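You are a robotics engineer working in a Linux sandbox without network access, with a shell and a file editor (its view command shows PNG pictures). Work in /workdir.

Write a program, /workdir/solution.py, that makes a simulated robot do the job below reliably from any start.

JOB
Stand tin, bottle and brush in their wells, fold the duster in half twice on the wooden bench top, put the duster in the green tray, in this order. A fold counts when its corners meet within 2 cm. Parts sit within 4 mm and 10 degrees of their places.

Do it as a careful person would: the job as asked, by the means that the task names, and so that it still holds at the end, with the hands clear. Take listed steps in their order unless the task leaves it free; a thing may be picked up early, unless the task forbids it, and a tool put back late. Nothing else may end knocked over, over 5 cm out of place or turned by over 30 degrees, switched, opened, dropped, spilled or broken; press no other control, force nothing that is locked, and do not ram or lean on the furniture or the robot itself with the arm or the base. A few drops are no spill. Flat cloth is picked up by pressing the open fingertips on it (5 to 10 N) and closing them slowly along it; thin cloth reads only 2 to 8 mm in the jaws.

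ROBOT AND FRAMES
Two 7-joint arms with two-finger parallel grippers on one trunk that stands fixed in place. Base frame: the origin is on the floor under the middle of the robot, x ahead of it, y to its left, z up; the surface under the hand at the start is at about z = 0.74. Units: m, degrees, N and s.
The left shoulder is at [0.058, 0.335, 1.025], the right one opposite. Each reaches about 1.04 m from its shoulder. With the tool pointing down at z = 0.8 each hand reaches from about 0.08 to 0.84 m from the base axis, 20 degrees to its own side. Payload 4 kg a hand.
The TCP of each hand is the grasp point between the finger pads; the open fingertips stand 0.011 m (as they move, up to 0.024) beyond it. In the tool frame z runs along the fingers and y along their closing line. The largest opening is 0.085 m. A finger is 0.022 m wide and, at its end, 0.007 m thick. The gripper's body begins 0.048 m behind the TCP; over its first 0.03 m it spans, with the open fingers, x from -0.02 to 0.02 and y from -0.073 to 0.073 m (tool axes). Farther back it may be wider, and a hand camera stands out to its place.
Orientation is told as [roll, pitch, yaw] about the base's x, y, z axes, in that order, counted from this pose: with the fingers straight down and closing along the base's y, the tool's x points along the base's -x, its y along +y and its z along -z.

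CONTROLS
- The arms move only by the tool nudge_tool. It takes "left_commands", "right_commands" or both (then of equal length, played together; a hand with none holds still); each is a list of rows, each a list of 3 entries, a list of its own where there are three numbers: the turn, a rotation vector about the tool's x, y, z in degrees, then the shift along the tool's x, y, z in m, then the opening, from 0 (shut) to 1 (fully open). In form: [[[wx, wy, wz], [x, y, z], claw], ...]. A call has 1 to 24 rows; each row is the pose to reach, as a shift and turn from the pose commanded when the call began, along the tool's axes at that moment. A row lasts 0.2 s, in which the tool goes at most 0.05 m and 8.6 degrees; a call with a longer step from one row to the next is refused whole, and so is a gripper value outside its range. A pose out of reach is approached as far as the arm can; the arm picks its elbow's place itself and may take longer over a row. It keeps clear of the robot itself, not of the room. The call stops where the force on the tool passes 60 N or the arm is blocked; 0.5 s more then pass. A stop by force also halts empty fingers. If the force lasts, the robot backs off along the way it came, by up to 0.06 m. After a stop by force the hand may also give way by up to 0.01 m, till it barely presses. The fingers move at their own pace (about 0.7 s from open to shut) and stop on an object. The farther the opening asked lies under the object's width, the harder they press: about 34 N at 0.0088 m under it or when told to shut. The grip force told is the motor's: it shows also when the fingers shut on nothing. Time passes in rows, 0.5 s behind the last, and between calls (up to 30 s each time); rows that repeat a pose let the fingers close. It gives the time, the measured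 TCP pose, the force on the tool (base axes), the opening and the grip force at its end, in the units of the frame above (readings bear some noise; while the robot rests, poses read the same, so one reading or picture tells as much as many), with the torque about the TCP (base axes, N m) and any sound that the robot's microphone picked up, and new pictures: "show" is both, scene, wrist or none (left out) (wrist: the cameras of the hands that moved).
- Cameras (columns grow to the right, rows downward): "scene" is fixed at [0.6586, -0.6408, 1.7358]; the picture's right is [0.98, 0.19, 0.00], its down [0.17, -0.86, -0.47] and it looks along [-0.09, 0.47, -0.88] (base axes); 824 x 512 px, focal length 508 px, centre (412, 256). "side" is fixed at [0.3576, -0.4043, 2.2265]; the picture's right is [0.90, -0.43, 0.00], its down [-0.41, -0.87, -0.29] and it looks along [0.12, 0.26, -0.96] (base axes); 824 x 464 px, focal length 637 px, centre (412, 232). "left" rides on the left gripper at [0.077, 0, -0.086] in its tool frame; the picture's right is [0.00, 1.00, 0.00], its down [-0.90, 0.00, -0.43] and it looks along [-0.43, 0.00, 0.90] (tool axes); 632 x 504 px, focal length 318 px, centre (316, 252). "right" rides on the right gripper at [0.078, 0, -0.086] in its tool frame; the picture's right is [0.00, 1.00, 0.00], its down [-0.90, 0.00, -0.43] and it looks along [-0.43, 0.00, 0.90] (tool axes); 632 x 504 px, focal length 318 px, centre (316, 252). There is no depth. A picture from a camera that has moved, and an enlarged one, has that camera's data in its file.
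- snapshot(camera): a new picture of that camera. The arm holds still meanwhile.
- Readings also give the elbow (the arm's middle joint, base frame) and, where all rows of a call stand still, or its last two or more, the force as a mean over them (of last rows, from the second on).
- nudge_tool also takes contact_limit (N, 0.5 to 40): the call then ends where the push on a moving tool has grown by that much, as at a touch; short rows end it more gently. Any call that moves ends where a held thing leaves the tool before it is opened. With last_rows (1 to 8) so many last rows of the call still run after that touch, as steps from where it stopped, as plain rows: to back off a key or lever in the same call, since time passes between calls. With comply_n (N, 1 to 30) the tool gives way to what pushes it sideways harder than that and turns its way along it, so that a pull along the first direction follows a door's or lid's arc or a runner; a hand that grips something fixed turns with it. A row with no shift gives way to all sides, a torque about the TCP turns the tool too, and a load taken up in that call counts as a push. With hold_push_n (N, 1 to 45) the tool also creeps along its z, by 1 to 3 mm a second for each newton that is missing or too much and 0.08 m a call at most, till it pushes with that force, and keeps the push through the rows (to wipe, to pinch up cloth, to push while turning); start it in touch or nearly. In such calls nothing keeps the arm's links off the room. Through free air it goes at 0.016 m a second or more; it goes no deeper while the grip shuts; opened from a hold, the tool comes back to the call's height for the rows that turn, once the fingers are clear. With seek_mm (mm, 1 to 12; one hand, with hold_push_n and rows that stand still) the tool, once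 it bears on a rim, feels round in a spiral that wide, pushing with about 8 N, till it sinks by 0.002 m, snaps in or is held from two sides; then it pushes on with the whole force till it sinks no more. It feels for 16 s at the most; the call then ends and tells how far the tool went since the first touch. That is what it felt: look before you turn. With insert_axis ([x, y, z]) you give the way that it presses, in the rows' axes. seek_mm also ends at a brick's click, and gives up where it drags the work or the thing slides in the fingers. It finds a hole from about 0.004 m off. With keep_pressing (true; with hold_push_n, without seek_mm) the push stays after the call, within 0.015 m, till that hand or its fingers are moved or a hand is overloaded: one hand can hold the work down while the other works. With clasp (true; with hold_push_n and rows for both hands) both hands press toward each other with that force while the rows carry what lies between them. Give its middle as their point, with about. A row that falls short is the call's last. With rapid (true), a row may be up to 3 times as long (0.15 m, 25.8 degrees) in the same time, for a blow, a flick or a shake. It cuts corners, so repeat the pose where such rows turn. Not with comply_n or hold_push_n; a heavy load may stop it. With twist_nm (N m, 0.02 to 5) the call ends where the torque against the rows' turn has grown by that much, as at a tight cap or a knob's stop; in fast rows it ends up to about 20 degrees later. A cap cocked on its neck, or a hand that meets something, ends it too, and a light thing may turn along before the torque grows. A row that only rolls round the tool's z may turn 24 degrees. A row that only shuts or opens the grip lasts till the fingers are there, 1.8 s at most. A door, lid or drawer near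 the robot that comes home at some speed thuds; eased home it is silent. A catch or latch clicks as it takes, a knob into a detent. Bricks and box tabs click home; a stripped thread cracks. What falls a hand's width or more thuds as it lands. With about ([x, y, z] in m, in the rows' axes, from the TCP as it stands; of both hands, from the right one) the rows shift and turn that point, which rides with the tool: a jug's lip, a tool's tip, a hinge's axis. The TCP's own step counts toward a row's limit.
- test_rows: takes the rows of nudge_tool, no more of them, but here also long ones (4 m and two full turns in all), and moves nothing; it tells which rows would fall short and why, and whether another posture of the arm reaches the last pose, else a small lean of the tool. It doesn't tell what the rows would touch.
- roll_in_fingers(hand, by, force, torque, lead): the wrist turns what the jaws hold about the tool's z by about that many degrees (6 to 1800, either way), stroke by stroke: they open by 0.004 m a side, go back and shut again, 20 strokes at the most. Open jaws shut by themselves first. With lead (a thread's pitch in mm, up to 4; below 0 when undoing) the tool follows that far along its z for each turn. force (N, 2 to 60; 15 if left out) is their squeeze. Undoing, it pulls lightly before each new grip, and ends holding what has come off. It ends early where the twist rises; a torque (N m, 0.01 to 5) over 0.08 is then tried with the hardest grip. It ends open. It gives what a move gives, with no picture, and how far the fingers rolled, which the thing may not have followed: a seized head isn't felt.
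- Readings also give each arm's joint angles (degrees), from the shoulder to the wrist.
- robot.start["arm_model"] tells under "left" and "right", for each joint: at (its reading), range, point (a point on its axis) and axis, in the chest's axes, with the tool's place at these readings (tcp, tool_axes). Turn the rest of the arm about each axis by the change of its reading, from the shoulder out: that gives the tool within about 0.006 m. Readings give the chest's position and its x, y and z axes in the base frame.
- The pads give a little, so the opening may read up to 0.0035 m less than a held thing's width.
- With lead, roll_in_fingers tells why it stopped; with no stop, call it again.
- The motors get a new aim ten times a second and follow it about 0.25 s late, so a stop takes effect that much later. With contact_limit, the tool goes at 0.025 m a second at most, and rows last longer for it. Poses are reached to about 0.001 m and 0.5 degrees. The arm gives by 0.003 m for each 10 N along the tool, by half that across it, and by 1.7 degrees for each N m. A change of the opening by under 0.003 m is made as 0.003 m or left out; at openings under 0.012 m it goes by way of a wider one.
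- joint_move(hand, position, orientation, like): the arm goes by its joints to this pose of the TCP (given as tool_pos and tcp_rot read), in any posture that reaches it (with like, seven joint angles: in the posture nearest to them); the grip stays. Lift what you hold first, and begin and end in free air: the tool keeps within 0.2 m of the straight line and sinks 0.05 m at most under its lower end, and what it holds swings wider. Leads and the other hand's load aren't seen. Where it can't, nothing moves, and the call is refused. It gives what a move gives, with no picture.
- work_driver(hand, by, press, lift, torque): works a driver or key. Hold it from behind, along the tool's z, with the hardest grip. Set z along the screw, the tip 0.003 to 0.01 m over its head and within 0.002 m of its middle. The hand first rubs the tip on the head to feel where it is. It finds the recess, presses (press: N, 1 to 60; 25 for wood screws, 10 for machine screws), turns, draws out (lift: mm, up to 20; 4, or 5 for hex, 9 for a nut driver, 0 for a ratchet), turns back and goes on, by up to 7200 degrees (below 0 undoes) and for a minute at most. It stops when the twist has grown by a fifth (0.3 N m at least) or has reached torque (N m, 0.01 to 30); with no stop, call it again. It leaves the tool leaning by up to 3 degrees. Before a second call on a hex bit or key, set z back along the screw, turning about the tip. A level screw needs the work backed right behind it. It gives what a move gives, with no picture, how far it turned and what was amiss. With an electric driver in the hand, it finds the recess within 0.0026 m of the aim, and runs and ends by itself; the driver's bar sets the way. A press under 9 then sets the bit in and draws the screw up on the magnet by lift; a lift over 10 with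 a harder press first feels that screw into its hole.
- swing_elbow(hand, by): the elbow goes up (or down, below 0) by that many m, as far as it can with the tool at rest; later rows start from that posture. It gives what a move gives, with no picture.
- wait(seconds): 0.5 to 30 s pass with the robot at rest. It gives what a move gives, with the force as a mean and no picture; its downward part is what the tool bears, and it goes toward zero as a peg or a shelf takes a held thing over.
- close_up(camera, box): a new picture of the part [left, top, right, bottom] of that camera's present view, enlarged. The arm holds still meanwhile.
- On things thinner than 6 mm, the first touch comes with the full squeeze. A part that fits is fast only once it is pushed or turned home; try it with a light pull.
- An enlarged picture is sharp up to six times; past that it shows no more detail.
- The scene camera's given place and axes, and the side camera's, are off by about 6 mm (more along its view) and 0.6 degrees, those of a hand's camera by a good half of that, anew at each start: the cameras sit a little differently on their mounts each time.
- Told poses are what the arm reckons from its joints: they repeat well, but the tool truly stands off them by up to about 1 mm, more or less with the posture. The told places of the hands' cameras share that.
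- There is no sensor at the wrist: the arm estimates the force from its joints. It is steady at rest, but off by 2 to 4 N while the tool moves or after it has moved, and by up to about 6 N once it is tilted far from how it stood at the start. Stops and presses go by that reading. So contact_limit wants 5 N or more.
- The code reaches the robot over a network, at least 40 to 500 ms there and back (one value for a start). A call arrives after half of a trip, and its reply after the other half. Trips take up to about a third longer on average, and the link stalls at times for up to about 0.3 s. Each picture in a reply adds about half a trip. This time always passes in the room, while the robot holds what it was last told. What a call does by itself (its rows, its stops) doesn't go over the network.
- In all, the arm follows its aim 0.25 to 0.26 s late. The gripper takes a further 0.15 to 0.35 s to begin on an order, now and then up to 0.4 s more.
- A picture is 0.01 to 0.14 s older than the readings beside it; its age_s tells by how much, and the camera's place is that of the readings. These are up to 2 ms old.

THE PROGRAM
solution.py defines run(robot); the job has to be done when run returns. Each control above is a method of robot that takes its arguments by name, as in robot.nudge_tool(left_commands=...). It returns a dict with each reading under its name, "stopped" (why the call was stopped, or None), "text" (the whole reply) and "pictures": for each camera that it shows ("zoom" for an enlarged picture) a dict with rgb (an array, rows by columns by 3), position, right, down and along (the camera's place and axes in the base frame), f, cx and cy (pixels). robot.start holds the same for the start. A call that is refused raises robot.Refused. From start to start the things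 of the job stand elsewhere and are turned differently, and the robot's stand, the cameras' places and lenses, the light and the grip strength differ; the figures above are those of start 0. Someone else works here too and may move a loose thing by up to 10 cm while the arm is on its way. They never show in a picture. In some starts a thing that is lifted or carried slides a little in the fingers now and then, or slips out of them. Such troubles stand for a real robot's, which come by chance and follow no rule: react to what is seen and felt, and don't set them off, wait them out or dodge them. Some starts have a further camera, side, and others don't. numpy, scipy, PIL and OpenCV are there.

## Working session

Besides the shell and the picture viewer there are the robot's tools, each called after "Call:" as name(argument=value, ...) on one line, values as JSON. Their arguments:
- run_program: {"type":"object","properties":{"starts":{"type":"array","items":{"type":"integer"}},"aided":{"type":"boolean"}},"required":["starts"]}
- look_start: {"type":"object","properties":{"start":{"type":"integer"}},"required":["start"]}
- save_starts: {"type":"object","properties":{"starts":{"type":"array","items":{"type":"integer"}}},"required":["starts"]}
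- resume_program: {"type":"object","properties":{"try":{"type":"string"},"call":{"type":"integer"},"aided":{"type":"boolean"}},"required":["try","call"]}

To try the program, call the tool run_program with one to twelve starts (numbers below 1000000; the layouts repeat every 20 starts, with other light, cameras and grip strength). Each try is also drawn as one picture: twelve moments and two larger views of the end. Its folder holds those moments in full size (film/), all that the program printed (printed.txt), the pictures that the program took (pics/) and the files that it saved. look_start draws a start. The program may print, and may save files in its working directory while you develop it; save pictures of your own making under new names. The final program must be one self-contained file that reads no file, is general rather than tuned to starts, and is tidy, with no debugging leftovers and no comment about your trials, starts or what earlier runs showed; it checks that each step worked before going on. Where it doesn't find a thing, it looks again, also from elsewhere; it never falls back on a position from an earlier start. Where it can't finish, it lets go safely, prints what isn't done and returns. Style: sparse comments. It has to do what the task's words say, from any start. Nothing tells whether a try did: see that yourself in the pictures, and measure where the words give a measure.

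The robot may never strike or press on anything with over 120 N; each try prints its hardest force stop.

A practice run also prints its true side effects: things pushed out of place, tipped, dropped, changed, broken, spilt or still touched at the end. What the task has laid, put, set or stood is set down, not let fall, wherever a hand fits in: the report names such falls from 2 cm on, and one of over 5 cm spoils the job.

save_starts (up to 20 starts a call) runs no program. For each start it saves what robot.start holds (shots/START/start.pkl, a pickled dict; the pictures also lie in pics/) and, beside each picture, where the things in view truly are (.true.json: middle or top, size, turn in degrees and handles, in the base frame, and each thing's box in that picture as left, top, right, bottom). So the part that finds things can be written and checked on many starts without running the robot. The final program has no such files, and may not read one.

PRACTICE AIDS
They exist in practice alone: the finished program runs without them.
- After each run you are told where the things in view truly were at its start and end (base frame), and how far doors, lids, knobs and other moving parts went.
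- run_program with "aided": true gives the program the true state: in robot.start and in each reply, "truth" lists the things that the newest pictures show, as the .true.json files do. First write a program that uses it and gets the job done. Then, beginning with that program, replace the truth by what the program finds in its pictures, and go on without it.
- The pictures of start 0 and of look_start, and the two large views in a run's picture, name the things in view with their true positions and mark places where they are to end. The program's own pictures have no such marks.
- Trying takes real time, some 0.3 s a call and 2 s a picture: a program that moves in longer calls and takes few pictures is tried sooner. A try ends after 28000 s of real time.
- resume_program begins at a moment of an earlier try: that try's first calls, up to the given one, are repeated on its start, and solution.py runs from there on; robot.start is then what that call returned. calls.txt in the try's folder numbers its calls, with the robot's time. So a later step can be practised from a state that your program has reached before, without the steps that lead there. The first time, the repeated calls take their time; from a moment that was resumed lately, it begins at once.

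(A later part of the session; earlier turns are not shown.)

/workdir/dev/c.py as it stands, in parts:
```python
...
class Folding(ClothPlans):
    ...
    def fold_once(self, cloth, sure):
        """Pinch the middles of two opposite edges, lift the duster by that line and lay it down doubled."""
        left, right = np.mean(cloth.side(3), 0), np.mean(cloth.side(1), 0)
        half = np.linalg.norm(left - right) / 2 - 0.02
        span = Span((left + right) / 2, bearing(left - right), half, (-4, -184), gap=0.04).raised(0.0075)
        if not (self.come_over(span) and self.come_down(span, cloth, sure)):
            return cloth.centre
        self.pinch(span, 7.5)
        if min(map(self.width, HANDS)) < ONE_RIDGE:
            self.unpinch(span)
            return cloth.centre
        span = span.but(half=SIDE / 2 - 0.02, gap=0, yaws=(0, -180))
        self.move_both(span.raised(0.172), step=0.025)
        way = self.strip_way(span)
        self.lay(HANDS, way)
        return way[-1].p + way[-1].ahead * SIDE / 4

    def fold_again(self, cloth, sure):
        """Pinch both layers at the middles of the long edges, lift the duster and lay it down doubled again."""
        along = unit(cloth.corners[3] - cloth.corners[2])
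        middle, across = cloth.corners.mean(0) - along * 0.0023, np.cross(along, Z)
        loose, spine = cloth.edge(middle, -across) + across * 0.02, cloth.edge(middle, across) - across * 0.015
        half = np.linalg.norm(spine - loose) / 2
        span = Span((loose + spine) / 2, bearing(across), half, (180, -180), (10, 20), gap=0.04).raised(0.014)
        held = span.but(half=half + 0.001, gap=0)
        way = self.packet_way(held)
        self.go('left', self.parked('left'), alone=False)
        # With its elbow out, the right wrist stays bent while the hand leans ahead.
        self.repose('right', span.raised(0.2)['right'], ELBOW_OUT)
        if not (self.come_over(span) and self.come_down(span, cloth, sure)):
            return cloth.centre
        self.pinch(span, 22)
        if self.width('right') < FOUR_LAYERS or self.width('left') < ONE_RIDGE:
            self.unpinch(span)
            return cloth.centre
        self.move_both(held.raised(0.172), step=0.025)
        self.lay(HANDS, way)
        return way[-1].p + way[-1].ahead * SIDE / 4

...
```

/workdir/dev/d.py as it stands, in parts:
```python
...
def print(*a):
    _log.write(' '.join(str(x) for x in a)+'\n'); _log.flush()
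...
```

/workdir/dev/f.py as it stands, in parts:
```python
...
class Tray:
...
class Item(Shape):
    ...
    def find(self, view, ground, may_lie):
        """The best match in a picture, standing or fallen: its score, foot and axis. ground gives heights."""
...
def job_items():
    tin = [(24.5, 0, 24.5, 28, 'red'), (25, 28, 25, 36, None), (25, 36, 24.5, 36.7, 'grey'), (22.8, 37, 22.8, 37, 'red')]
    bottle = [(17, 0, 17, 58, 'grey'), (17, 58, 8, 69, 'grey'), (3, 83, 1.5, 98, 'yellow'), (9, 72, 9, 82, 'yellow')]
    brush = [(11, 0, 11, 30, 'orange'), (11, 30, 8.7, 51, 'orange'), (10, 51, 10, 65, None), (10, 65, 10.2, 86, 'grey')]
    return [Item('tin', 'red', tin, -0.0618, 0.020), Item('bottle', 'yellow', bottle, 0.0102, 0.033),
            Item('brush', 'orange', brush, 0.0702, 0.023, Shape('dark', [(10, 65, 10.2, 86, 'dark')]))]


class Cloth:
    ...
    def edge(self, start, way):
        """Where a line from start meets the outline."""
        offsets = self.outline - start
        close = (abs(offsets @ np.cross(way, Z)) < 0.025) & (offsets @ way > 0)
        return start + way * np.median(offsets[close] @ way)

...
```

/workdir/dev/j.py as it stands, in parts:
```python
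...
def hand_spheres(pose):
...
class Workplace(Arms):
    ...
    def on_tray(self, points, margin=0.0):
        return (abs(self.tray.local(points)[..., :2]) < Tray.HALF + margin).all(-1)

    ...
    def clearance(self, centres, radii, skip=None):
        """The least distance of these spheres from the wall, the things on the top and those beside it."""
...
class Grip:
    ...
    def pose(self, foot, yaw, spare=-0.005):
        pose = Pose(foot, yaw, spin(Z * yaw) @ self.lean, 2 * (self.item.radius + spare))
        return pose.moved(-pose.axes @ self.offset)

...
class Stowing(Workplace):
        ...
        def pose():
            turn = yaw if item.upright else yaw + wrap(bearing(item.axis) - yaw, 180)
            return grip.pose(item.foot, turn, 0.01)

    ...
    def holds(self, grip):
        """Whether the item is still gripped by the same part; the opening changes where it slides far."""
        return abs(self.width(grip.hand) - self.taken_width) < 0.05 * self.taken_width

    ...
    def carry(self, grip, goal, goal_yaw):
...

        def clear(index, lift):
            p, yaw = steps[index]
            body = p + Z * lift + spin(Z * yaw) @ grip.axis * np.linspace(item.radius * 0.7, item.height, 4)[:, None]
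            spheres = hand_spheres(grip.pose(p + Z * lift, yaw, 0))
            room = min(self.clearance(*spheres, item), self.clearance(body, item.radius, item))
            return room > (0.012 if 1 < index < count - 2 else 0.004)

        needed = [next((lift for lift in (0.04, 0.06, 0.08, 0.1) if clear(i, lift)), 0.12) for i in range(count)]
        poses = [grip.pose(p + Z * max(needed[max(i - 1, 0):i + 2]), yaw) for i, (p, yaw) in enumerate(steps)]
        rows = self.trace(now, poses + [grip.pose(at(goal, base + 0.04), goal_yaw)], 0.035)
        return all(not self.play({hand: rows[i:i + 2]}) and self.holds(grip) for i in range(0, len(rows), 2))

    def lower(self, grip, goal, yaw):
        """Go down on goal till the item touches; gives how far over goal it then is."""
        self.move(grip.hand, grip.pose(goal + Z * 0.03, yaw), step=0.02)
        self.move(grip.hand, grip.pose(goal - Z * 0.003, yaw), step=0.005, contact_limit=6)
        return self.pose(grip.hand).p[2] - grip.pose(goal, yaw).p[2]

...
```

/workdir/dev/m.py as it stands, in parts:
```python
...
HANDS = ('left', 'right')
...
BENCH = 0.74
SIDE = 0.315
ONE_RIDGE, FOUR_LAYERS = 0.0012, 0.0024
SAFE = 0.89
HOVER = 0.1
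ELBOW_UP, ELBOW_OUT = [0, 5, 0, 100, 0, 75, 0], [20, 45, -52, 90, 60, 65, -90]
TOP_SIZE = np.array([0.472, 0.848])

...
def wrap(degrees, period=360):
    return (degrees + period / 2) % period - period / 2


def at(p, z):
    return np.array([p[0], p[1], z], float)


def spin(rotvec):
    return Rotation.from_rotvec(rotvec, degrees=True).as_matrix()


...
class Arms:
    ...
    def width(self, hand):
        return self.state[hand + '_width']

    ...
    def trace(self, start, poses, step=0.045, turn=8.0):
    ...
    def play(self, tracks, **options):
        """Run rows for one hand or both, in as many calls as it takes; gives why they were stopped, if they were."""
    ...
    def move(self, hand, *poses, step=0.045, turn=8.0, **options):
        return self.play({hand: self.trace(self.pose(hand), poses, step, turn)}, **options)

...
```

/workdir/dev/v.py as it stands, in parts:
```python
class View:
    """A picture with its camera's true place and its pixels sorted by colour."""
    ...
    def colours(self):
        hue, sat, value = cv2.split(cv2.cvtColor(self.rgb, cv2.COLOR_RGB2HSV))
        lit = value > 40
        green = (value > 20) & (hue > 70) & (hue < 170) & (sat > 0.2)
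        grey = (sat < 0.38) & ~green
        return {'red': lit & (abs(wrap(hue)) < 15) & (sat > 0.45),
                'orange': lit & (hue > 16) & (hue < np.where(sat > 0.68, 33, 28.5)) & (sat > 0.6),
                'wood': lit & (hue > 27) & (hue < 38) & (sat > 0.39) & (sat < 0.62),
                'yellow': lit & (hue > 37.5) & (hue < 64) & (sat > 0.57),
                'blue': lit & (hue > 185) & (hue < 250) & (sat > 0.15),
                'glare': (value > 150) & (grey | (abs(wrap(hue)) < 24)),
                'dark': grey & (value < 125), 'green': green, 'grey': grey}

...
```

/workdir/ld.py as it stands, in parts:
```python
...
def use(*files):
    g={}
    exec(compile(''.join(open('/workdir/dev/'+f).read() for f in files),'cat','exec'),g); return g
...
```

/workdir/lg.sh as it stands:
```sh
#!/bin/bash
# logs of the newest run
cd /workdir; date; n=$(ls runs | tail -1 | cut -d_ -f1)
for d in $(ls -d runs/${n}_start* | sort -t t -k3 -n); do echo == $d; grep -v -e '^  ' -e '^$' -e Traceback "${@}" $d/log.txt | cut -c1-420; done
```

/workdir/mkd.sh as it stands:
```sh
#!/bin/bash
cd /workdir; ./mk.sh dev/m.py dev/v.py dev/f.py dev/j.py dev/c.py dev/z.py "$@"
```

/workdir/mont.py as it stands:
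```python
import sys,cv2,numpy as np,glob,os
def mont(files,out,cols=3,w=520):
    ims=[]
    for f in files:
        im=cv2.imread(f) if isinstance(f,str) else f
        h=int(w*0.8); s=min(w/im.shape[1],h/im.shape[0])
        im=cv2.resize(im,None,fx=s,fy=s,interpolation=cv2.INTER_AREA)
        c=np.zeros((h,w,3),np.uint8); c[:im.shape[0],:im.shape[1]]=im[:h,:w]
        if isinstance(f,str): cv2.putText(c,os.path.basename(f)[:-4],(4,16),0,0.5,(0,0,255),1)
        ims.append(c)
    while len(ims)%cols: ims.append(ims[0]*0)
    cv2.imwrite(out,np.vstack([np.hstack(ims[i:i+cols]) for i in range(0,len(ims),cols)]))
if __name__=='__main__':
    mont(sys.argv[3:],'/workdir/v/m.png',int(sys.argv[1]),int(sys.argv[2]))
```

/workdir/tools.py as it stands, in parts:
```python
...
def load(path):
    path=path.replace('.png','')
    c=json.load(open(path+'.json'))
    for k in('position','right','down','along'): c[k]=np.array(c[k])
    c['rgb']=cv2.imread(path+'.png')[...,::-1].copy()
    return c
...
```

```bash
cd /workdir && ./lg.sh -e 'take True' -e 'let go seated' -e 'folds 0' -e ' touch ' -e ' 90) w' -e 'pinch w[0-9./]* top[0-9]*$' -e '^end' -e spread | sed -E 's/ top[0-9]+ / /; s/seen \[([^]]*)\]/seen \1/' | cut -c1-150
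```

```text
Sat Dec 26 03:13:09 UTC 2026
== runs/050_start420
156s seen 158.  320.6 0.98 yaw-0 folds 1 0-3(-7 1 1) 1-2(-1 -1 2) len 319 317
aim left in 19.6 right in 17.9 top 21.9 along 0.1/0.2
185s pinch w3.2/2.9 0-3(-7 -1 0) 1-2(-1 0 2) len 284 285
196s laid (550 80 -10) J 4 68 -60 117 135 46 -158 w3.6/3.2 MAX 23 0-3(-17 -7 0) 1-2(-12 -16 -1) 3-2(3 1 1)
204s seen 162.7 170.2 0.94 yaw-11 folds 2 MAX 23 0-3(-17 -8 0) 1-2(-12 -16 -1) 3-2(3 1 1)
215s seen 162.9 170.2 0.93 yaw-11 folds 2 MAX 23 0-3(-17 -8 0) 1-2(-12 -16 -1) 3-2(3 1 1)
235s laid (611 -349 2) w85.0/3.2 MAX 16 0-3(-12 -8 1) 1-2(-6 -13 -2) 3-2(3 0 2)
241s seen 165.8 171.4 0.95 yaw1 folds 2 intray [-2.9  3.5] 91 MAX 16 0-3(-11 -8 1) 1-2(-6 -13 -2) 3-2(2 0 2)
241s final True 0.92/0.9 0.88/1.3 0.90/0.6
== runs/050_start421
19s tin take False right [-30.  -0.] -129 
120s brush CARRY True 22.1->21.6
174s seen 160.3 320.5 0.97 yaw-0 folds 1 0-3(-8 1 1) 1-2(-2 0 2) len 319 318
aim left in 18.5 right in 17.5 top 22.5 along 1.4/1.0
206s pinch w6.0/5.5 0-3(-8 -2 2) 1-2(-1 1 1) len 282 285
217s laid (430 120 -10) J 18 74 -66 126 135 68 -170 w6.0/4.3 MAX 13 0-3(-12 -4 1) 1-2(-3 -4 -1) 3-2(4 3 3)
226s seen 164.9 164.6 0.95 yaw-9 folds 2 MAX 12 0-3(-11 -4 1) 1-2(-3 -4 -1) 3-2(4 3 3)
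235s seen 164.9 164.1 0.95 yaw-10 folds 2 MAX 12 0-3(-11 -4 1) 1-2(-3 -4 -1) 3-2(4 3 3)
253s laid (413 -352 -12) w85.2/3.1 MAX 9 0-3(-9 -2 1) 1-2(-2 -4 -1) 3-2(2 -1 3)
259s seen 167.2 165.9 0.96 yaw-11 folds 2 intray [-3.8 -0.6] 88 MAX 9 0-3(-9 -2 1) 1-2(-2 -3 -1) 3-2(2 0 3)
259s final True 0.94/1.0 0.86/2.0 0.00/0.4
== runs/050_start422
149s seen 159.  321.7 0.98 yaw-0 folds 1 0-3(-9 1 1) 1-2(-3 0 2) len 319 318
aim left in 21.2 right in 15.1 top 21.1 along -0.2/-0.6
176s pinch w3.2/5.6 0-3(-9 -1 1) 1-2(-2 0 2) len 284 285
184s laid (460 -40 0) w3.6/5.6 MAX 17 0-3(-14 -3 1) 1-2(-5 -11 -2) 3-2(6 2 2)
192s seen 163.1 162.5 0.97 yaw-4 folds 2 MAX 17 0-3(-13 -2 1) 1-2(-5 -11 -2) 3-2(6 2 2)
211s laid (490 -363 -5) w85.2/3.6 MAX 12 0-3(-9 -1 1) 1-2(-2 -6 -1) 3-2(7 0 3)
216s seen 165.6 166.4 0.96 yaw-4 folds 2 intray [0.1 0.3] 86 MAX 12 0-3(-10 -2 1) 1-2(-3 -6 -1) 3-2(6 1 3)
216s final True 0.89/0.1 0.83/1.5 0.89/2.7
== runs/050_start424
142s seen 158.1 319.8 0.97 yaw0 folds 1 0-3(-9 1 1) 1-2(-3 0 2) len 318 317
aim left in 19.4 right in 18.5 top 24.5 along -2.4/-2.8
159s pinch w4.1/4.8 0-3(-8 2 1) 1-2(-1 0 2) len 285 283
168s laid (490 0 -20) J 3 74 -67 133 137 72 -172 w4.1/4.8 MAX 18 0-3(-18 -2 0) 1-2(-7 -9 -1) 3-2(5 -1 3)
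176s seen 165.3 165.2 0.95 yaw-25 folds 2 MAX 17 0-3(-17 0 0) 1-2(-7 -8 -1) 3-2(5 -1 3)
193s laid (509 -359 -12) w85.2/3.1 MAX 14 0-3(-13 -4 1) 1-2(-4 -7 -1) 3-2(4 -1 3)
199s seen 168.4 169.1 0.95 yaw-13 folds 2 intray [-4.8  3.8] 90 MAX 14 0-3(-13 -4 1) 1-2(-4 -7 -1) 3-2(4 -1 3)
199s final True 0.94/0.7 0.83/0.9 0.00/0.5
== runs/050_start426
174s seen 157.8 318.8 0.98 yaw-0 folds 1 0-3(-7 2 1) 1-2(-2 1 1) len 318 317
aim left in 19.2 right in 17.9 top 22.4 along 1.5/0.1
206s pinch w3.2/6.0 0-3(-6 2 1) 1-2(-1 2 1) len 285 285
217s laid (460 40 -20) J 12 75 -68 131 133 77 -175 w3.5/4.0 MAX 17 0-3(-17 -2 0) 1-2(-8 -9 -2) 3-2(5 -2 2)
225s seen 162.2 164.6 0.95 yaw-20 folds 2 MAX 15 0-3(-14 -2 1) 1-2(-8 -9 -2) 3-2(4 -1 2)
249s laid (662 -315 81) w85.3/3.5 MAX 13 0-3(1 -9 1) 1-2(8 -5 -1) 3-2(0 5 3)
256s seen 166.8 165.3 0.95 yaw-10 folds 2 intray [ 1.6 -0.8] 85 MAX 13 0-3(2 -10 1) 1-2(9 -5 -1) 3-2(1 5 3)
256s final True 0.91/0.9 0.77/1.4 0.84/0.9
== runs/050_start427
140s seen 159.2 319.6 0.98 yaw-0 folds 1 0-3(-8 1 1) 1-2(-2 1 1) len 317 317
aim left in 18.9 right in 17.1 top 22.2 along 0.8/-0.1
170s pinch w5.0/6.3 0-3(-9 0 1) 1-2(-1 0 1) len 284 284
180s laid (460 40 -20) J 11 78 -71 132 134 80 -173 w5.0/5.0 MAX 16 0-3(-16 -1 0) 1-2(-8 -9 -2) 3-2(5 -2 2)
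188s seen 162.7 164.  0.96 yaw-20 folds 2 MAX 15 0-3(-14 -1 1) 1-2(-8 -9 -2) 3-2(5 -2 2)
195s seen 162.7 163.6 0.96 yaw-20 folds 2 MAX 15 0-3(-14 -1 1) 1-2(-8 -9 -2) 3-2(5 -2 2)
212s laid (499 -281 29) w85.1/3.6 MAX 13 0-3(-7 -7 1) 1-2(0 -10 -1) 3-2(4 2 3)
217s seen 165.3 167.2 0.96 yaw26 folds 2 intray [2.4 2. ] 89 MAX 14 0-3(-8 -8 1) 1-2(0 -10 -1) 3-2(5 2 3)
217s final True 0.00/0.8 0.86/0.6 0.90/0.5
== runs/050_start430
130s brush let go NOT SEATED w32.0 inhand[  1.2   0.3 106.5] tilt0 z4 well[ -1.4 158.4]
217s seen 158.7 320.4 0.98 yaw-0 folds 1 0-3(-5 3 1) 1-2(-1 0 2) len 319 316
aim left in 15.3 right in 21.5 top 24.5 along 1.3/-0.2
240s pinch w6.6/5.9 0-3(-4 2 1) 1-2(0 0 2) len 281 279
248s laid (430 40 -20) J 14 82 -74 134 134 88 -175 w5.9/5.5 MAX 12 0-3(-12 -1 1) 1-2(-3 -5 -1) 3-2(3 1 3)
257s seen 165.6 163.6 0.95 yaw-20 folds 2 MAX 12 0-3(-12 -2 1) 1-2(-4 -5 -1) 3-2(2 1 3)
265s seen 166.1 163.7 0.95 yaw-20 folds 2 MAX 12 0-3(-12 -2 1) 1-2(-4 -5 -1) 3-2(2 1 3)
284s laid (583 -236 65) w84.6/5.5 MAX 9 0-3(-2 -9 1) 1-2(4 -5 -1) 3-2(1 1 3)
291s seen 167.  168.1 0.96 yaw-28 folds 2 intray [ 1.3 -0.6] 87 MAX 10 0-3(0 -10 1) 1-2(3 -5 -1) 3-2(0 2 3)
291s final True 0.91/0.5 0.83/0.3 0.85/2.6
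== runs/050_start433
45s tin CARRY True 50.1->49.5
166s seen 159.3 321.4 0.98 yaw0 folds 1 0-3(-8 1 0) 1-2(-6 1 1) len 318 318
aim left in 15.7 right in 19.1 top 26.1 along -0.1/-1.1
196s pinch w6.0/6.9 0-3(-7 2 1) 1-2(-2 -1 2) len 286 283
206s laid (460 40 -20) J 11 75 -68 132 134 76 -175 w3.3/6.3 MAX 14 0-3(-13 -1 0) 1-2(-9 -7 -2) 3-2(3 0 2)
214s seen 161.8 163.7 0.97 yaw-22 folds 2 MAX 14 0-3(-13 0 0) 1-2(-9 -7 -2) 3-2(3 0 2)
235s laid (624 -353 78) w85.2/3.6 MAX 12 0-3(-1 -9 0) 1-2(6 -7 -2) 3-2(0 2 2)
244s seen 165.8 165.3 0.96 yaw-14 folds 2 intray [-2.8 -0.8] 86 MAX 12 0-3(0 -9 0) 1-2(6 -7 -2) 3-2(0 2 2)
244s final True 0.92/0.8 0.84/0.7 0.86/0.9
== runs/050_start435
60s unwind right
102s brush CARRY False 22.0->20.8
109s brush let go NOT SEATED w31.6 inhand[ -2.9   0.3 111.1] tilt1 z1 well[-23.6 340.4]
138s unwind left
142s unwind left
151s unwind right
Stopped: the brush is nowhere to be seen. Not done: stand the brush in its well, fold the duster twice, put the duster in the tray
== runs/050_start436
OFF 37s right 1 0 [ 653. -469.  854.] -133 [-0. -0.] [-16  50  -6  64   6  66  57] stopped in row 2 (right hand): the held thing left the tool; stoppe
37s tin CARRY False 50.1->39.6
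41s tin let go NOT SEATED w60.5 inhand[  2.8   1.  179.5] tilt49 z-4 well[ 1.4 -0.2]
71s tin let go NOT SEATED w59.5 inhand[ -2.1   0.8 116.5] tilt0 z0 well[ 48.4 247.8]
144s brush CARRY False 22.0->20.4
194s seen 158.5 318.9 0.98 yaw0 folds 1 0-3(-7 2 1) 1-2(-2 0 2) len 319 317
aim left in 21.6 right in 15.3 top 19.8 along -0.5/-1.4
223s pinch w3.6/2.3 0-3(-11 -2 2) 1-2(-1 0 2) len 278 280
230s UNPINCH w84.4/84.4 0-3(-11 -3 2) 1-2(0 -1 2) len 291 293
234s seen 161.8 303.2 0.94 yaw0 folds 1 0-3(-11 -3 2) 1-2(0 -1 2) len 291 293
aim left in 20.2 right in 15.5 top 20.9 along -1.9/0.3
256s pinch w4.0/2.3 0-3(-22 -11 0) 1-2(0 1 2) len 267 278
262s UNPINCH w84.0/84.4 0-3(-22 -10 0) 1-2(-1 2 1) len 294 306
267s seen 164.4 316.4 0.92 yaw3 folds 1 0-3(-22 -10 0) 1-2(-1 2 1) len 294 306
285s MOVED
290s seen 163.8 316.1 0.92 yaw3 folds 1 0-3(-22 -10 0) 1-2(-1 2 1) len 294 306
aim left in 21.8 right in 18.0 top 29.4 along -3.3/0.9
311s pinch w4.0/2.9 0-3(-34 -29 0) 1-2(-1 2 1) len 252 281
320s laid (490 0 -20) J 2 74 -67 133 138 71 -171 w4.4/2.9 MAX 27 0-3(-27 -3 -4) 1-2(-10 -14 -1) 3-2(10 -4 3)
327s seen 166.1 168.1 0.94 yaw-21 folds 2 MAX 28 0-3(-28 -2 -4) 1-2(-10 -13 -1) 3-2(11 -4 3)
335s seen 165.9 167.6 0.94 yaw-21 folds 2 MAX 28 0-3(-28 -2 -4) 1-2(-10 -13 -1) 3-2(11 -4 3)
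352s laid (509 -460 -7) w85.2/3.2 MAX 27 0-3(-26 -8 -3) 1-2(-5 -11 -1) 3-2(12 -2 3)
357s seen 169.9 170.7 0.94 yaw-7 folds 2 intray [-5.4 -0.1] 90 MAX 28 0-3(-26 -9 -4) 1-2(-5 -11 -1) 3-2(12 -1 3)
357s final True 0.94/0.0 0.84/1.2 0.78/0.7
== runs/050_start437
90s bottle let go NOT SEATED w44.5 inhand[-16.8   1.  126.3] tilt0 z0 well[-73.4 161.2]
106s unwind right
218s seen 159.2 320.5 0.97 yaw0 folds 1 0-3(-8 1 1) 1-2(-2 0 2) len 318 317
aim left in 19.7 right in 17.0 top 22.0 along -1.5/-2.0
245s pinch w2.9/3.5 0-3(-7 0 1) 1-2(-1 0 2) len 284 284
255s laid (490 0 -20) J 3 74 -67 134 138 72 -172 w2.9/3.5 MAX 13 0-3(-10 1 1) 1-2(-3 -8 -1) 3-2(5 2 3)
262s seen 163.1 162.5 0.96 yaw-22 folds 2 MAX 13 0-3(-10 1 1) 1-2(-4 -7 -1) 3-2(5 2 3)
282s laid (411 -432 -27) w85.1/3.5 MAX 11 0-3(-4 3 1) 1-2(-2 -5 -2) 3-2(3 2 1)
287s seen 164.4 166.3 0.91 yaw-29 folds 2 intray [ 3.6 -0.1] 88 MAX 10 0-3(-4 2 1) 1-2(-2 -5 -2) 3-2(3 2 1)
287s final True 0.88/0.7 0.84/1.8 0.00/0.4
== runs/050_start438
82s unwind right
201s seen 158.7 321.7 0.98 yaw-0 folds 1 0-3(-6 3 1) 1-2(-4 2 1) len 319 318
aim left in 16.9 right in 18.4 top 23.4 along -5.1/-7.6
230s pinch w2.0/2.0 0-3(-15 -10 0) 1-2(-1 1 1) len 275 286
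237s UNPINCH w84.4/84.4 0-3(-16 -11 0) 1-2(-2 1 1) len 299 311
242s seen 162.8 316.5 0.94 yaw1 folds 1 0-3(-16 -11 0) 1-2(-2 1 1) len 299 311
aim left in 16.6 right in 20.0 top 28.8 along -7.3/-2.0
272s pinch w2.0/3.2 0-3(-23 -18 0) 1-2(0 1 2) len 258 277
282s laid (550 80 -10) J 3 69 -60 117 135 46 -158 w2.0/3.6 MAX 45 0-3(-37 -25 0) 1-2(-2 -3 -2) 3-2(20 34 -2)
290s seen 172.6 180.1 0.90 yaw-7 folds 2 MAX 46 0-3(-38 -26 0) 1-2(-2 -4 -2) 3-2(20 34 -2)
312s laid (594 -411 -29) w85.2/2.4 MAX 50 0-3(-48 -13 -1) 1-2(-4 -4 -1) 3-2(29 22 0)
318s seen 179.  193.2 0.86 yaw-24 folds None intray [-2.8 -9.1] 100 MAX 51 0-3(-49 -13 0) 1-2(-4 -4 -1) 3-2(29 22 -1)
Stopped: the duster does not lie neatly. Not done: fold the duster twice, put the duster in the tray
```

```bash
cd /workdir && cat runs/050_start437/log.txt | head -20; cat runs/050_start437/printed.txt | head; ls runs/050_start437/pics | head -60 | tr '\n' ' '; sed -n 28,62p runs/050_start437/calls.txt | tr '\n' ';'; echo; cat runs/050_start435/log.txt; ls runs/050_start435/pics | tr '\n' ' '
```

```text
19s tin take True right [-22.  -0.] -128 
42s tin let go seated w60.5 inhand[ -4.5  -0.9 125.8] tilt0 z4 well[ 0.  -0.8]
54s bottle take True right [-44.  -0.] -170 
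85s bottle touch 18 w33.6 inhand[-16.6   0.1  26.6] tilt0 z0 well[-73.4 161.2]
90s bottle let go NOT SEATED w44.5 inhand[-16.8   1.  126.3] tilt0 z0 well[-73.4 161.2]
106s unwind right
115s bottle take True right [-0. -0.] -172 
128s bottle let go seated w44.5 inhand[  1.5   0.6 106.9] tilt0 z4 well[ 0.9 -1.5]
140s brush take True right [-30.  -0.] -134 
176s brush let go seated w31.7 inhand[  1.4   0.1 109.9] tilt0 z4 well[-0.7 -0.3]
182s seen [321.8 308.7] 0.95 yaw5 folds 0 top23
201s pinch w2.6/2.6 top37
210s laid (550 40 90) w2.6/2.6 top21 0-3(-8 1 1) 1-2(-2 0 2) len 318 317
218s seen [159.2 320.5] 0.97 yaw0 folds 1 top10 0-3(-8 1 1) 1-2(-2 0 2) len 318 317
230s spread 22 43 -54 100 63 61 -103
aim left in 19.7 right in 17.0 top 22.0 along -1.5/-2.0
245s pinch w2.9/3.5 top31 0-3(-7 0 1) 1-2(-1 0 2) len 284 284
255s laid (490 0 -20) J 3 74 -67 134 138 72 -172 w2.9/3.5 top27 MAX 13 0-3(-10 1 1) 1-2(-3 -8 -1) 3-2(5 2 3)
262s seen [163.1 162.5] 0.96 yaw-22 folds 2 top16 MAX 13 0-3(-10 1 1) 1-2(-4 -7 -1) 3-2(5 2 3)
282s laid (411 -432 -27) w85.1/3.5 top31 MAX 11 0-3(-4 3 1) 1-2(-2 -5 -2) 3-2(3 2 1)
000_left.json 000_left.png 000_right.json 000_right.png 000_scene.json 000_scene.png 000_side.json 000_side.png 004_left.json 004_left.png 005_right.json 005_right.png 008_right.json 008_right.png 010_right.json 010_right.png 029_right.json 029_right.png 036_right.json 036_right.png 039_right.json 039_right.png 041_right.json 041_right.png 058_right.json 058_right.png 061_right.json 061_right.png 079_right.json 079_right.png 086_right.json 086_right.png 088_right.json 088_right.png 098_right.json 098_right.png 105_right.json 105_right.png 108_right.json 108_right.png 110_right.json 110_right.png 141_right.json 141_right.png 148_right.json 148_right.png 150_right.json 150_right.png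 152_right.json 152_right.png 157_left.json 157_left.png 158_right.json 158_right.png 172_right.json 172_right.png 179_left.json 179_left.png 180_right.json 180_right.png 28 40.9 s nudge_tool;29 42.0 s nudge_tool;30 42.2 s snapshot;31 47.5 s nudge_tool;32 47.7 s snapshot;33 48.9 s nudge_tool;34 49.1 s snapshot;35 51.5 s nudge_tool;36 54.0 s nudge_tool;37 55.1 s nudge_tool;38 56.9 s nudge_tool;39 58.2 s nudge_tool;40 59.2 s nudge_tool;41 61.1 s nudge_tool;42 62.2 s nudge_tool;43 63.3 s nudge_tool;44 64.4 s nudge_tool;45 65.6 s nudge_tool;46 66.7 s nudge_tool;47 67.8 s nudge_tool;48 67.9 s snapshot;49 70.4 s nudge_tool;50 70.6 s snapshot;51 72.9 s nudge_tool;52 74.7 s nudge_tool;53 75.8 s nudge_tool;54 76.9 s nudge_tool;55 78.0 s nudge_tool;56 79.2 s nudge_tool;57 80.2 s nudge_tool;58 81.4 s nudge_tool;59 82.5 s nudge_tool;60 83.4 s nudge_tool;61 85.1 s nudge_tool;62 87.0 s nudge_tool;
19s tin take True right [-37.  -0.] -166 
35s tin touch 7 w49.2 inhand[-12.7  -0.6  30.5] tilt0 z4 well[0.  1.3]
41s tin let go seated w60.0 inhand[-12.8  -1.3 129.7] tilt0 z4 well[0.  1.3]
60s unwind right
70s bottle take True right [-12.  -0.] -115 
90s bottle let go seated w44.4 inhand[ -0.4  -0.  109.5] tilt0 z4 well[-0.1  1.1]
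100s brush take True right [-12.  -0.] -123 
102s brush CARRY False 22.0->20.8
109s brush let go NOT SEATED w31.6 inhand[ -2.9   0.3 111.1] tilt1 z1 well[-23.6 340.4]
138s unwind left
142s unwind left
151s unwind right
Stopped: the brush is nowhere to be seen. Not done: stand the brush in its well, fold the duster twice, put the duster in the tray
end
000_left.json 000_left.png 000_right.json 000_right.png 000_scene.json 000_scene.png 000_side.json 000_side.png 004_left.json 004_left.png 005_right.json 005_right.png 008_right.json 008_right.png 010_right.json 010_right.png 026_right.json 026_right.png 034_right.json 034_right.png 041_right.json 041_right.png 044_right.json 044_right.png 061_right.json 061_right.png 068_right.json 068_right.png 071_right.json 071_right.png 073_right.json 073_right.png 084_right.json 084_right.png 088_left.json 088_left.png 090_left.json 090_left.png 092_left.json 092_left.png 095_left.json 095_left.png 097_left.json 097_left.png 100_right.json 100_right.png 105_left.json 105_left.png 108_left.json 108_left.png 113_right.json 113_right.png 
```

View /workdir/runs/050_start437/film.png

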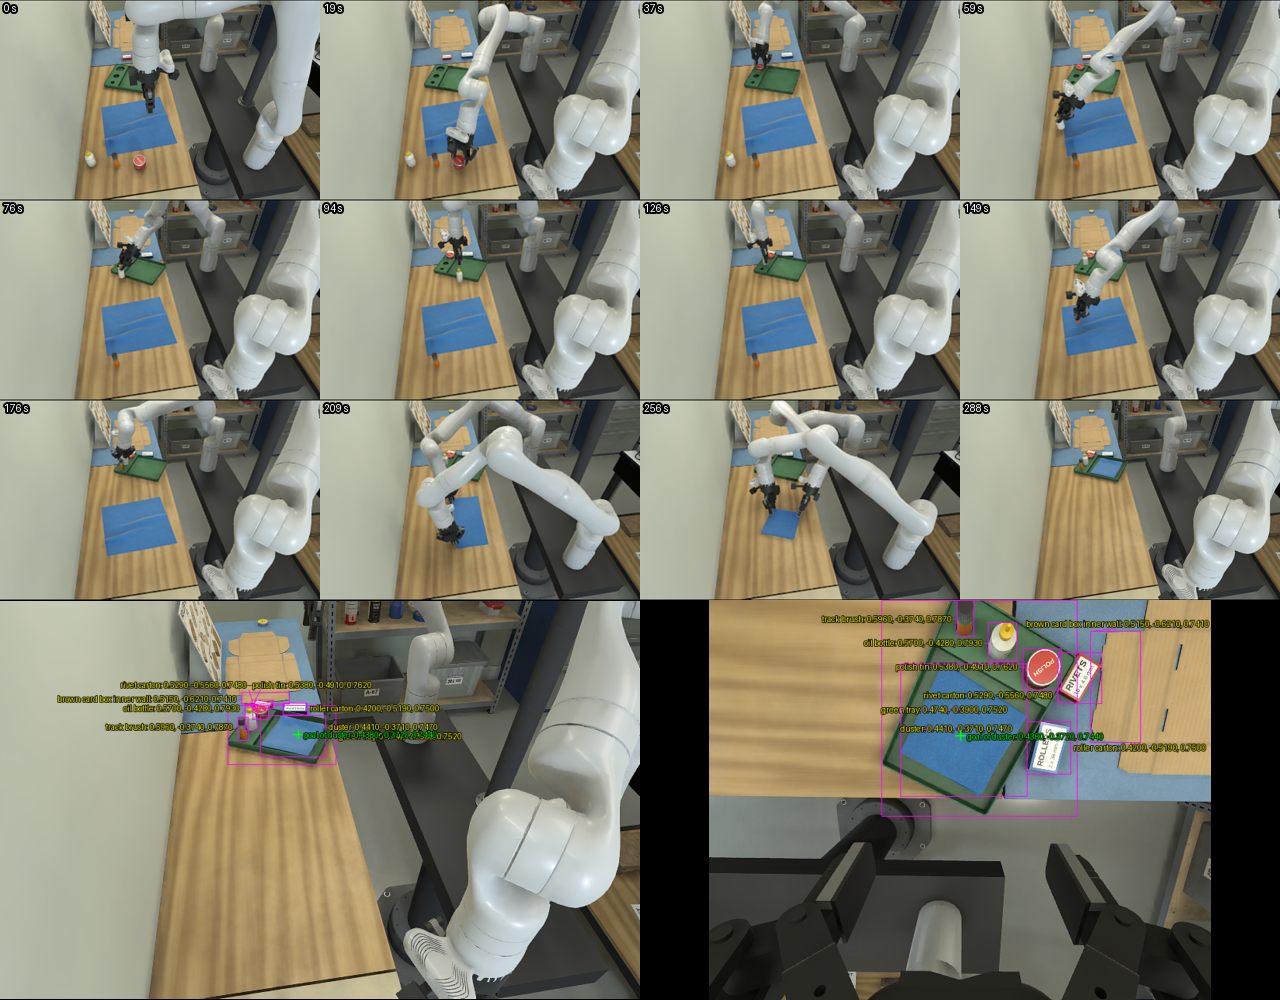

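```bash
cd /workdir && P=runs/050_start435/pics; python3 mont.py 3 420 $P/073_right.png $P/084_right.png $P/088_left.png $P/090_left.png $P/092_left.png $P/095_left.png; cat t2[0-9].py | head -60; ls *.py
```

```text
from ld import *
import numpy as np, cv2
g=use('m.py','v.py','f.py','j.py','c.py'); globals().update(g)
ims=[]
for s in range(20):
    T=things(s); b=np.array(T['wooden bench top']['top'][:2]); t=T['green tray']; tr=Tray(*t['centre'][:2],t['yaw'])
    im=np.full((260,330,3),255,np.uint8); P=lambda p:(int(165-p[1]*300),int(270-p[0]*300))
    lo,hi=b-TOP_SIZE/2,b+TOP_SIZE/2
    cv2.rectangle(im,P(lo),P(hi),(100,160,200),-1)
    poly=lambda pts,c,th=-1: cv2.fillPoly(im,[np.int32([P(p) for p in pts])],c) if th<0 else cv2.polylines(im,[np.int32([P(p) for p in pts])],True,c,th)
    poly([tr.point([x*.1425,y*.1005,0]) for x,y in ((1,1),(1,-1),(-1,-1),(-1,1))],(60,140,60))
    for it in job_items(): cv2.circle(im,P(tr.well(it)),int(it.radius*300),(0,0,200),-1)
    poly(T['duster']['own_corners'],(200,100,30),1)
    cv2.putText(im,f"{s} b{b[0]:.2f},{b[1]:.2f} t{t['centre'][0]:.2f},{t['centre'][1]:.2f} {t['yaw']:.0f}",(4,250),0,0.45,(0,0,0),1)
    ims.append(im)
cv2.imwrite('v/m.png',np.vstack([np.hstack(ims[i:i+4]) for i in range(0,20,4)]))
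from ld import *
import numpy as np
g=use('m.py','v.py','f.py','j.py','c.py'); globals().update(g)
o=use('m.py','v.py','f.py','j_old.py')
it=job_items()[1]
print(Grip.standing('left',it,30).pose(np.array([.5,0,.74]),150).p, o['Grip'].standing('left',it,30).pose(np.array([.5,0,.74]),150).p)
g1=Grip.lying('left',it,-X*50,X); print(g1.offset, o['Grip'].lying('left',it,50).offset, Grip('left',it,g1.lean+X*90,Z,g1.along,g1.bite).offset)
rng=np.random.default_rng(0); res=[]
for s in range(20):
    T=things(s); a=Folding(R(s)); b=np.array(T['wooden bench top']['top'][:2]); a.low,a.high=b-TOP_SIZE/2,b+TOP_SIZE/2
    t=T['green tray']; a.tray=Tray(*t['centre'][:2],t['yaw']); it=a.items[1+s%2]; r=''
    for k in range(20):
        p=at(rng.uniform(a.low+[0.1,0.1],a.high-[0.04,0.1]),BENCH); turn=rng.uniform(0,360)
        if a.tray.distance(p+np.outer([-.04,0,.04],heading(turn))).min()<0.02: continue
        foot=at(p,a.ground(p)+it.radius)-heading(turn)*0.04
        r+='A' if a.lying_grip(it,foot,turn,FROM_TOP)[0]>-0.002 else 'b' if a.lying_grip(it,foot,turn,FROM_ABOVE)[0]>-0.008 else ('T' if a.on_tray(p,0.06) else 'W')
    res.append(r)
print(res, {c:''.join(res).count(c) for c in 'AbTW'})
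from ld import *
import numpy as np
g=use('m.py','v.py','f.py','j.py','c.py','z.py'); globals().update(g)
np.set_printoptions(precision=1,suppress=True,linewidth=200)
def rect(c,size,yaw):
    cs=np.array([[-1,1,0],[-1,-1,0],[1,-1,0],[1,1,0],[-1,1,0]])*np.r_[size,0]/2@spin(Z*yaw).T+at(c,BENCH+.002)
    return Cloth(np.concatenate([np.linspace(cs[i],cs[i+1],200) for i in range(4)]),BENCH+.002,True)
class Mock(Job):
    def pose(a,h): return a.P[h].but(gap=a.gap[h])
    def play(a,tracks,**o):
        for h,rows in tracks.items():
            last=a.P[h]
            for r in rows:
                assert np.linalg.norm(r.p-last.p)<0.05,(h,r.p,last.p)
                assert np.degrees(Rotation.from_matrix(last.axes.T@r.axes).magnitude())<8.6
                if not within_reach(h,r): a.bad+=1
                last=r
            a.P[h]=rows[-1]; a.gap[h]=rows[-1].gap; a.state[h+'_width']=max(rows[-1].gap,a.w[h]); a.rows+=len(rows)/len(tracks)
    def look(a,h): return None
    def unwind(a,h): print("unwind")
    def spread_elbow(a,h): pass
for s in range(20):
    T=things(s); a=Mock(R(s)); b=np.array(T['wooden bench top']['top'][:2]); a.low,a.high=b-TOP_SIZE/2,b+TOP_SIZE/2
    t=T['green tray']; a.tray=Tray(*t['centre'][:2],t['yaw']); a.bad=a.rows=0
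    a.P={h:a.parked(h) for h in HANDS}; a.w=dict(left=0.003 if s%2 else 0.004,right=0.004)
    it=a.items[1]; it.axis=heading(s*37); it.foot=a.station(0.1)+Z*it.radius; a.take=lambda g,y:(a.go(g.hand,g.pose(it.foot,y)),True)[1]; a.holds=lambda g:True; a.locate=lambda *p:0
crop.py
ds.py
dump.py
lay.py
ld.py
mkres.py
mont.py
pm.py
solution.py
t1.py
t10.py
t11.py
t12.py
t13.py
t14.py
t15.py
t16.py
t17.py
t18.py
t19.py
t2.py
t20.py
t21.py
t22.py
t23.py
t24.py
t25.py
t26.py
t27.py
t3.py
t4.py
t5.py
t6.py
t7.py
t8.py
t9.py
tools.py
```

View /workdir/v/m.png

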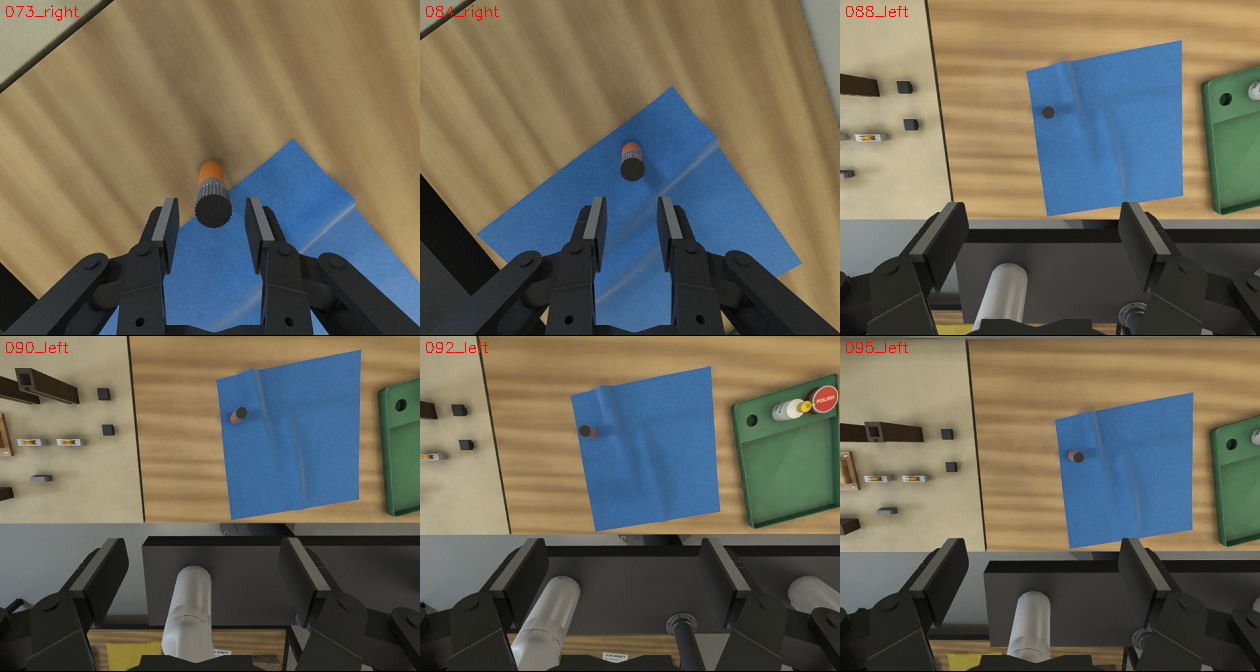

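```bash
cd /workdir && cat ld.py; cat > t28.py <<'E'
from ld import *
import numpy as np, cv2, json
g=use('m.py','v.py','f.py','j.py','c.py'); globals().update(g)
def pic(f):
    d=json.load(open(f+'.json')); d={k:(np.array(v) if isinstance(v,list) else v) for k,v in d.items()}; d['rgb']=cv2.imread(f+'.png')[...,::-1].copy(); return d
P='runs/050_start435/pics/'
print(json.load(open(P+'084_right.json')).keys())
E
python3 t28.py; python3 - <<'E'
import cv2,numpy as np
P='/workdir/runs/050_start435/pics/'
for f,(x,y) in (('084_right',(318,222)),('090_left',(354,126)),('092_left',(261,148)),('073_right',(316,255))):
    im=cv2.imread(P+f+'.png')[...,::-1].astype(np.float32); h=cv2.cvtColor(cv2.GaussianBlur(im,(0,0),.7),cv2.COLOR_RGB2HSV)
    print(f); print(np.round(h[y-6:y+7:3,x-9:x+10:3,0]).astype(int)); print(np.round(h[y-6:y+7:3,x-9:x+10:3,1],2))
E
```

```text
import pickle,os,json,glob,time,sys
from tools import load,sv
from lay import things
def use(*files):
    g={}
    exec(compile(''.join(open('/workdir/dev/'+f).read() for f in files),'cat','exec'),g); return g
class R:
    Refused=ValueError
    def __init__(s,n): s.start=pickle.load(open(f'/workdir/shots/{n}/start.pkl','rb'))
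STARTS=sorted(int(x) for x in os.listdir('/workdir/shots'))
dict_keys(['position', 'right', 'down', 'along', 'f', 'cx', 'cy', 'age_s'])
084_right
[[228  11  18  16  14 356 223]
 [ 14  19  20  19  19  15 355]
 [ 20  20  21  20  18  16  10]
 [ 20  21  19  19  17  16   9]
 [ 18   3 232 221 224 228 327]]
[[0.34 0.36 0.51 0.5  0.47 0.25 0.43]
 [0.42 0.58 0.59 0.59 0.56 0.49 0.27]
 [0.57 0.6  0.61 0.6  0.58 0.53 0.43]
 [0.58 0.59 0.52 0.46 0.46 0.48 0.42]
 [0.45 0.16 0.14 0.21 0.23 0.19 0.18]]
090_left
[[214   7  13 235  29  32  36]
 [220  17  17 305 237  34  44]
 [219  14  17   9 282 278 218]
 [213 281  12  11 355 251 213]
 [212 213 222 227 218 212 212]]
[[0.56 0.33 0.36 0.03 0.1  0.14 0.15]
 [0.42 0.52 0.49 0.05 0.01 0.08 0.07]
 [0.48 0.48 0.59 0.35 0.1  0.1  0.32]
 [0.61 0.15 0.48 0.48 0.32 0.22 0.56]
 [0.61 0.58 0.38 0.32 0.45 0.59 0.6 ]]
092_left
[[ 32  36 238   2 333 213 211]
 [ 35  37 231   4   1 217 211]
 [ 42 213 291   7 357 215 211]
 [230 299 357 359 248 213 211]
 [213 218 225 219 213 212 212]]
[[0.15 0.08 0.09 0.34 0.22 0.56 0.6 ]
 [0.15 0.08 0.13 0.36 0.35 0.45 0.6 ]
 [0.11 0.04 0.12 0.42 0.32 0.48 0.6 ]
 [0.17 0.14 0.32 0.35 0.22 0.59 0.6 ]
 [0.56 0.46 0.36 0.45 0.59 0.6  0.61]]
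073_right
[[27 27 27 27 26 26 26]
 [28 27 26 26 27 26 26]
 [27 27 27 27 27 26 27]
 [27 27 27 27 27 27 26]
 [27 27 27 27 27 27 27]]
[[0.71 0.74 0.75 0.76 0.77 0.78 0.77]
 [0.75 0.75 0.76 0.77 0.78 0.79 0.78]
 [0.75 0.75 0.75 0.76 0.79 0.78 0.78]
 [0.76 0.76 0.77 0.77 0.78 0.8  0.77]
 [0.74 0.76 0.76 0.78 0.77 0.8  0.78]]
```

```bash
cd /workdir && python3 - <<'E'
v=open('dev/v.py').read()
v=v.replace("""        grey = (sat < 0.38) & ~green
""","""        grey = (sat < 0.38) & ~green
        blue = lit & (hue > 185) & (hue < 250) & (sat > 0.15)
        # The duster's sheen dulls and reddens what stands on it.
        dulled = (cv2.blur(np.float32(blue), (61, 61)) > 0.25) & (abs(wrap(hue - 7)) < 17) & (sat > 0.28)
""")
v=v.replace("""'orange': lit & (hue > 16) & (hue < np.where(sat > 0.68, 33, 28.5)) & (sat > 0.6),""","""'orange': lit & ((hue > 16) & (hue < np.where(sat > 0.68, 33, 28.5)) & (sat > 0.6) | dulled),""")
v=v.replace("""                'blue': lit & (hue > 185) & (hue < 250) & (sat > 0.15),
""","")
v=v.replace("'green': green, 'grey': grey}","'blue': blue, 'green': green, 'grey': grey}")
open('dev/v.py','w').write(v)
E
cat >> t28.py <<'E'
import time
ground=lambda p: BENCH if (.22<p[0]<.7 and -.4<p[1]<.45) else None
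for f in ('071_right','073_right','084_right','088_left','090_left','092_left','095_left','097_left','100_right','105_left','108_left'):
    v=View(pic(P+f)); it=job_items()[2]; t=time.time(); r=it.find(v,ground,True); t=time.time()-t
    it.foot=np.array([.469,.232,BENCH]); r2=it.find(v,ground,True)
    print(f,round(r[0],2),r[1],np.round(r[2],2),round(t,1),'| with guess',round(r2[0],2),r2[1])
E
python3 t28.py
```

```text
dict_keys(['position', 'right', 'down', 'along', 'f', 'cx', 'cy', 'age_s'])
071_right 0.71 [0.46542989 0.28394354 0.74      ] [0. 0. 1.] 1.1 | with guess 0.71 [0.46542989 0.28394354 0.74      ]
073_right 0.87 [0.46572625 0.28338389 0.74      ] [0. 0. 1.] 0.1 | with guess 0.87 [0.46572625 0.28338389 0.74      ]
084_right 0.75 [0.46799073 0.22610581 0.74      ] [0. 0. 1.] 0.1 | with guess 0.8 [0.46873851 0.22699186 0.74      ]
088_left 0 None [0. 0. 1.] 0.1 | with guess 0.9 [0.46992932 0.23336705 0.74      ]
090_left 0.66 [0.47011695 0.23214508 0.74      ] [0. 0. 1.] 1.1 | with guess 0.78 [0.46862344 0.23289186 0.74      ]
092_left 0.39 [0.47031083 0.23459072 0.74      ] [0. 0. 1.] 1.1 | with guess 0.63 [0.46850049 0.23083032 0.74      ]
095_left 0.49 [0.46924986 0.23260485 0.74      ] [0. 0. 1.] 1.3 | with guess 0.79 [0.47008177 0.23330225 0.74      ]
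097_left 0.7 [0.46900244 0.23636664 0.74      ] [0. 0. 1.] 1.1 | with guess 0.7 [0.46870923 0.23649268 0.74      ]
100_right 0 None [0. 0. 1.] 0.1 | with guess 0 [0.469 0.232 0.74 ]
105_left 0.71 [0.47083722 0.23292123 0.74      ] [0. 0. 1.] 0.7 | with guess 0.82 [0.46881459 0.23301967 0.74      ]
108_left 0.74 [0.47034424 0.23679118 0.74      ] [0. 0. 1.] 0.1 | with guess 0.75 [0.47037421 0.23703256 0.74      ]
```

```bash
cd /workdir && python3 - <<'E'
c=open('dev/c.py').read()
c=c.replace("across * 0.02, cloth.edge(middle, across) - across * 0.015","across * 0.0205, cloth.edge(middle, across) - across * 0.013")
c=c.replace("""        if self.width('right') < FOUR_LAYERS or self.width('left') < ONE_RIDGE:
""","""        if min(map(self.width, HANDS)) < ONE_RIDGE:
""")
open('dev/c.py','w').write(c)
m=open('dev/m.py').read().replace("0.0012, 0.0024","0.0012, 0.0022"); open('dev/m.py','w').write(m)
j=open('dev/j.py').read()
a=j.index("        def clear(index, lift):"); b=j.index("    def lower(self")
j=j[:a]+'''        def clear(index, lift):
            p, yaw = steps[index]
            body = p + Z * lift + spin(Z * yaw) @ grip.axis * np.linspace(item.radius * 0.7, item.height, 4)[:, None]
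            slid = body - Z * SLIDE
            if self.on_tray(body, item.radius + 0.02).any() and lift - SLIDE < Tray.RIM:
                return False
            spheres = hand_spheres(grip.pose(p + Z * lift, yaw, 0))
            room = min(self.clearance(*spheres, item), self.clearance(np.r_[body, slid], item.radius, item))
            return room > (0.012 if 1 < index < count - 2 else 0.004)

        needed = [next((lift for lift in (0.045, 0.06, 0.08, 0.1) if clear(i, lift)), 0.12) for i in range(count)]
        poses = [grip.pose(p + Z * max(needed[max(i - 1, 0):i + 2]), yaw) for i, (p, yaw) in enumerate(steps)]
        rows = self.trace(now, poses + [grip.pose(at(goal, base + min(needed[-1], 0.06)), goal_yaw)], 0.035)
        return all(not self.play({hand: rows[i:i + 2]}) and self.holds(grip) for i in range(0, len(rows), 2))

'''+j[b:]
j=j.replace("""        self.move(grip.hand, grip.pose(goal + Z * 0.03, yaw), step=0.02)
""","""        self.move(grip.hand, grip.pose(goal + Z * 0.05, yaw), step=0.02)
""")
open('dev/j.py','w').write(j)
m=open('dev/m.py').read().replace("HOVER = 0.1\n","HOVER = 0.1\nSLIDE = 0.033\n"); open('dev/m.py','w').write(m)
E
grep -n "def lower" -A6 dev/j.py; grep -n "def finish_move" -A12 dev/j.py
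```

```text
314:    def lower(self, grip, goal, yaw):
315-        """Go down on goal till the item touches; gives how far over goal it then is."""
316-        self.move(grip.hand, grip.pose(goal + Z * 0.05, yaw), step=0.02)
317-        self.move(grip.hand, grip.pose(goal - Z * 0.003, yaw), step=0.005, contact_limit=6)
318-        return self.pose(grip.hand).p[2] - grip.pose(goal, yaw).p[2]
319-
320-    def set_down(self, grip, spots):
387:    def finish_move(self, grip):
388-        """Let go of an item, but not in the air, and see where it is."""
389-        item, now = grip.item, self.pose(grip.hand)
390-        height = (now.p + now.axes @ grip.offset)[2] - BENCH - (0 if item.upright else item.radius)
391-        if height > 0.03 and self.has(grip):
392-            self.move(grip.hand, now.moved(-Z * height), step=0.005, contact_limit=6)
393-        self.let_go(grip)
394-        item.foot = None
395-        self.locate(item, self.look(grip.hand))
396-
397-    def lying_grip(self, item, foot, turn, ways):
398-        """The best of these leans and axes for an item that lies at this bearing: its merit, grip and yaw."""
399-        options = []
```

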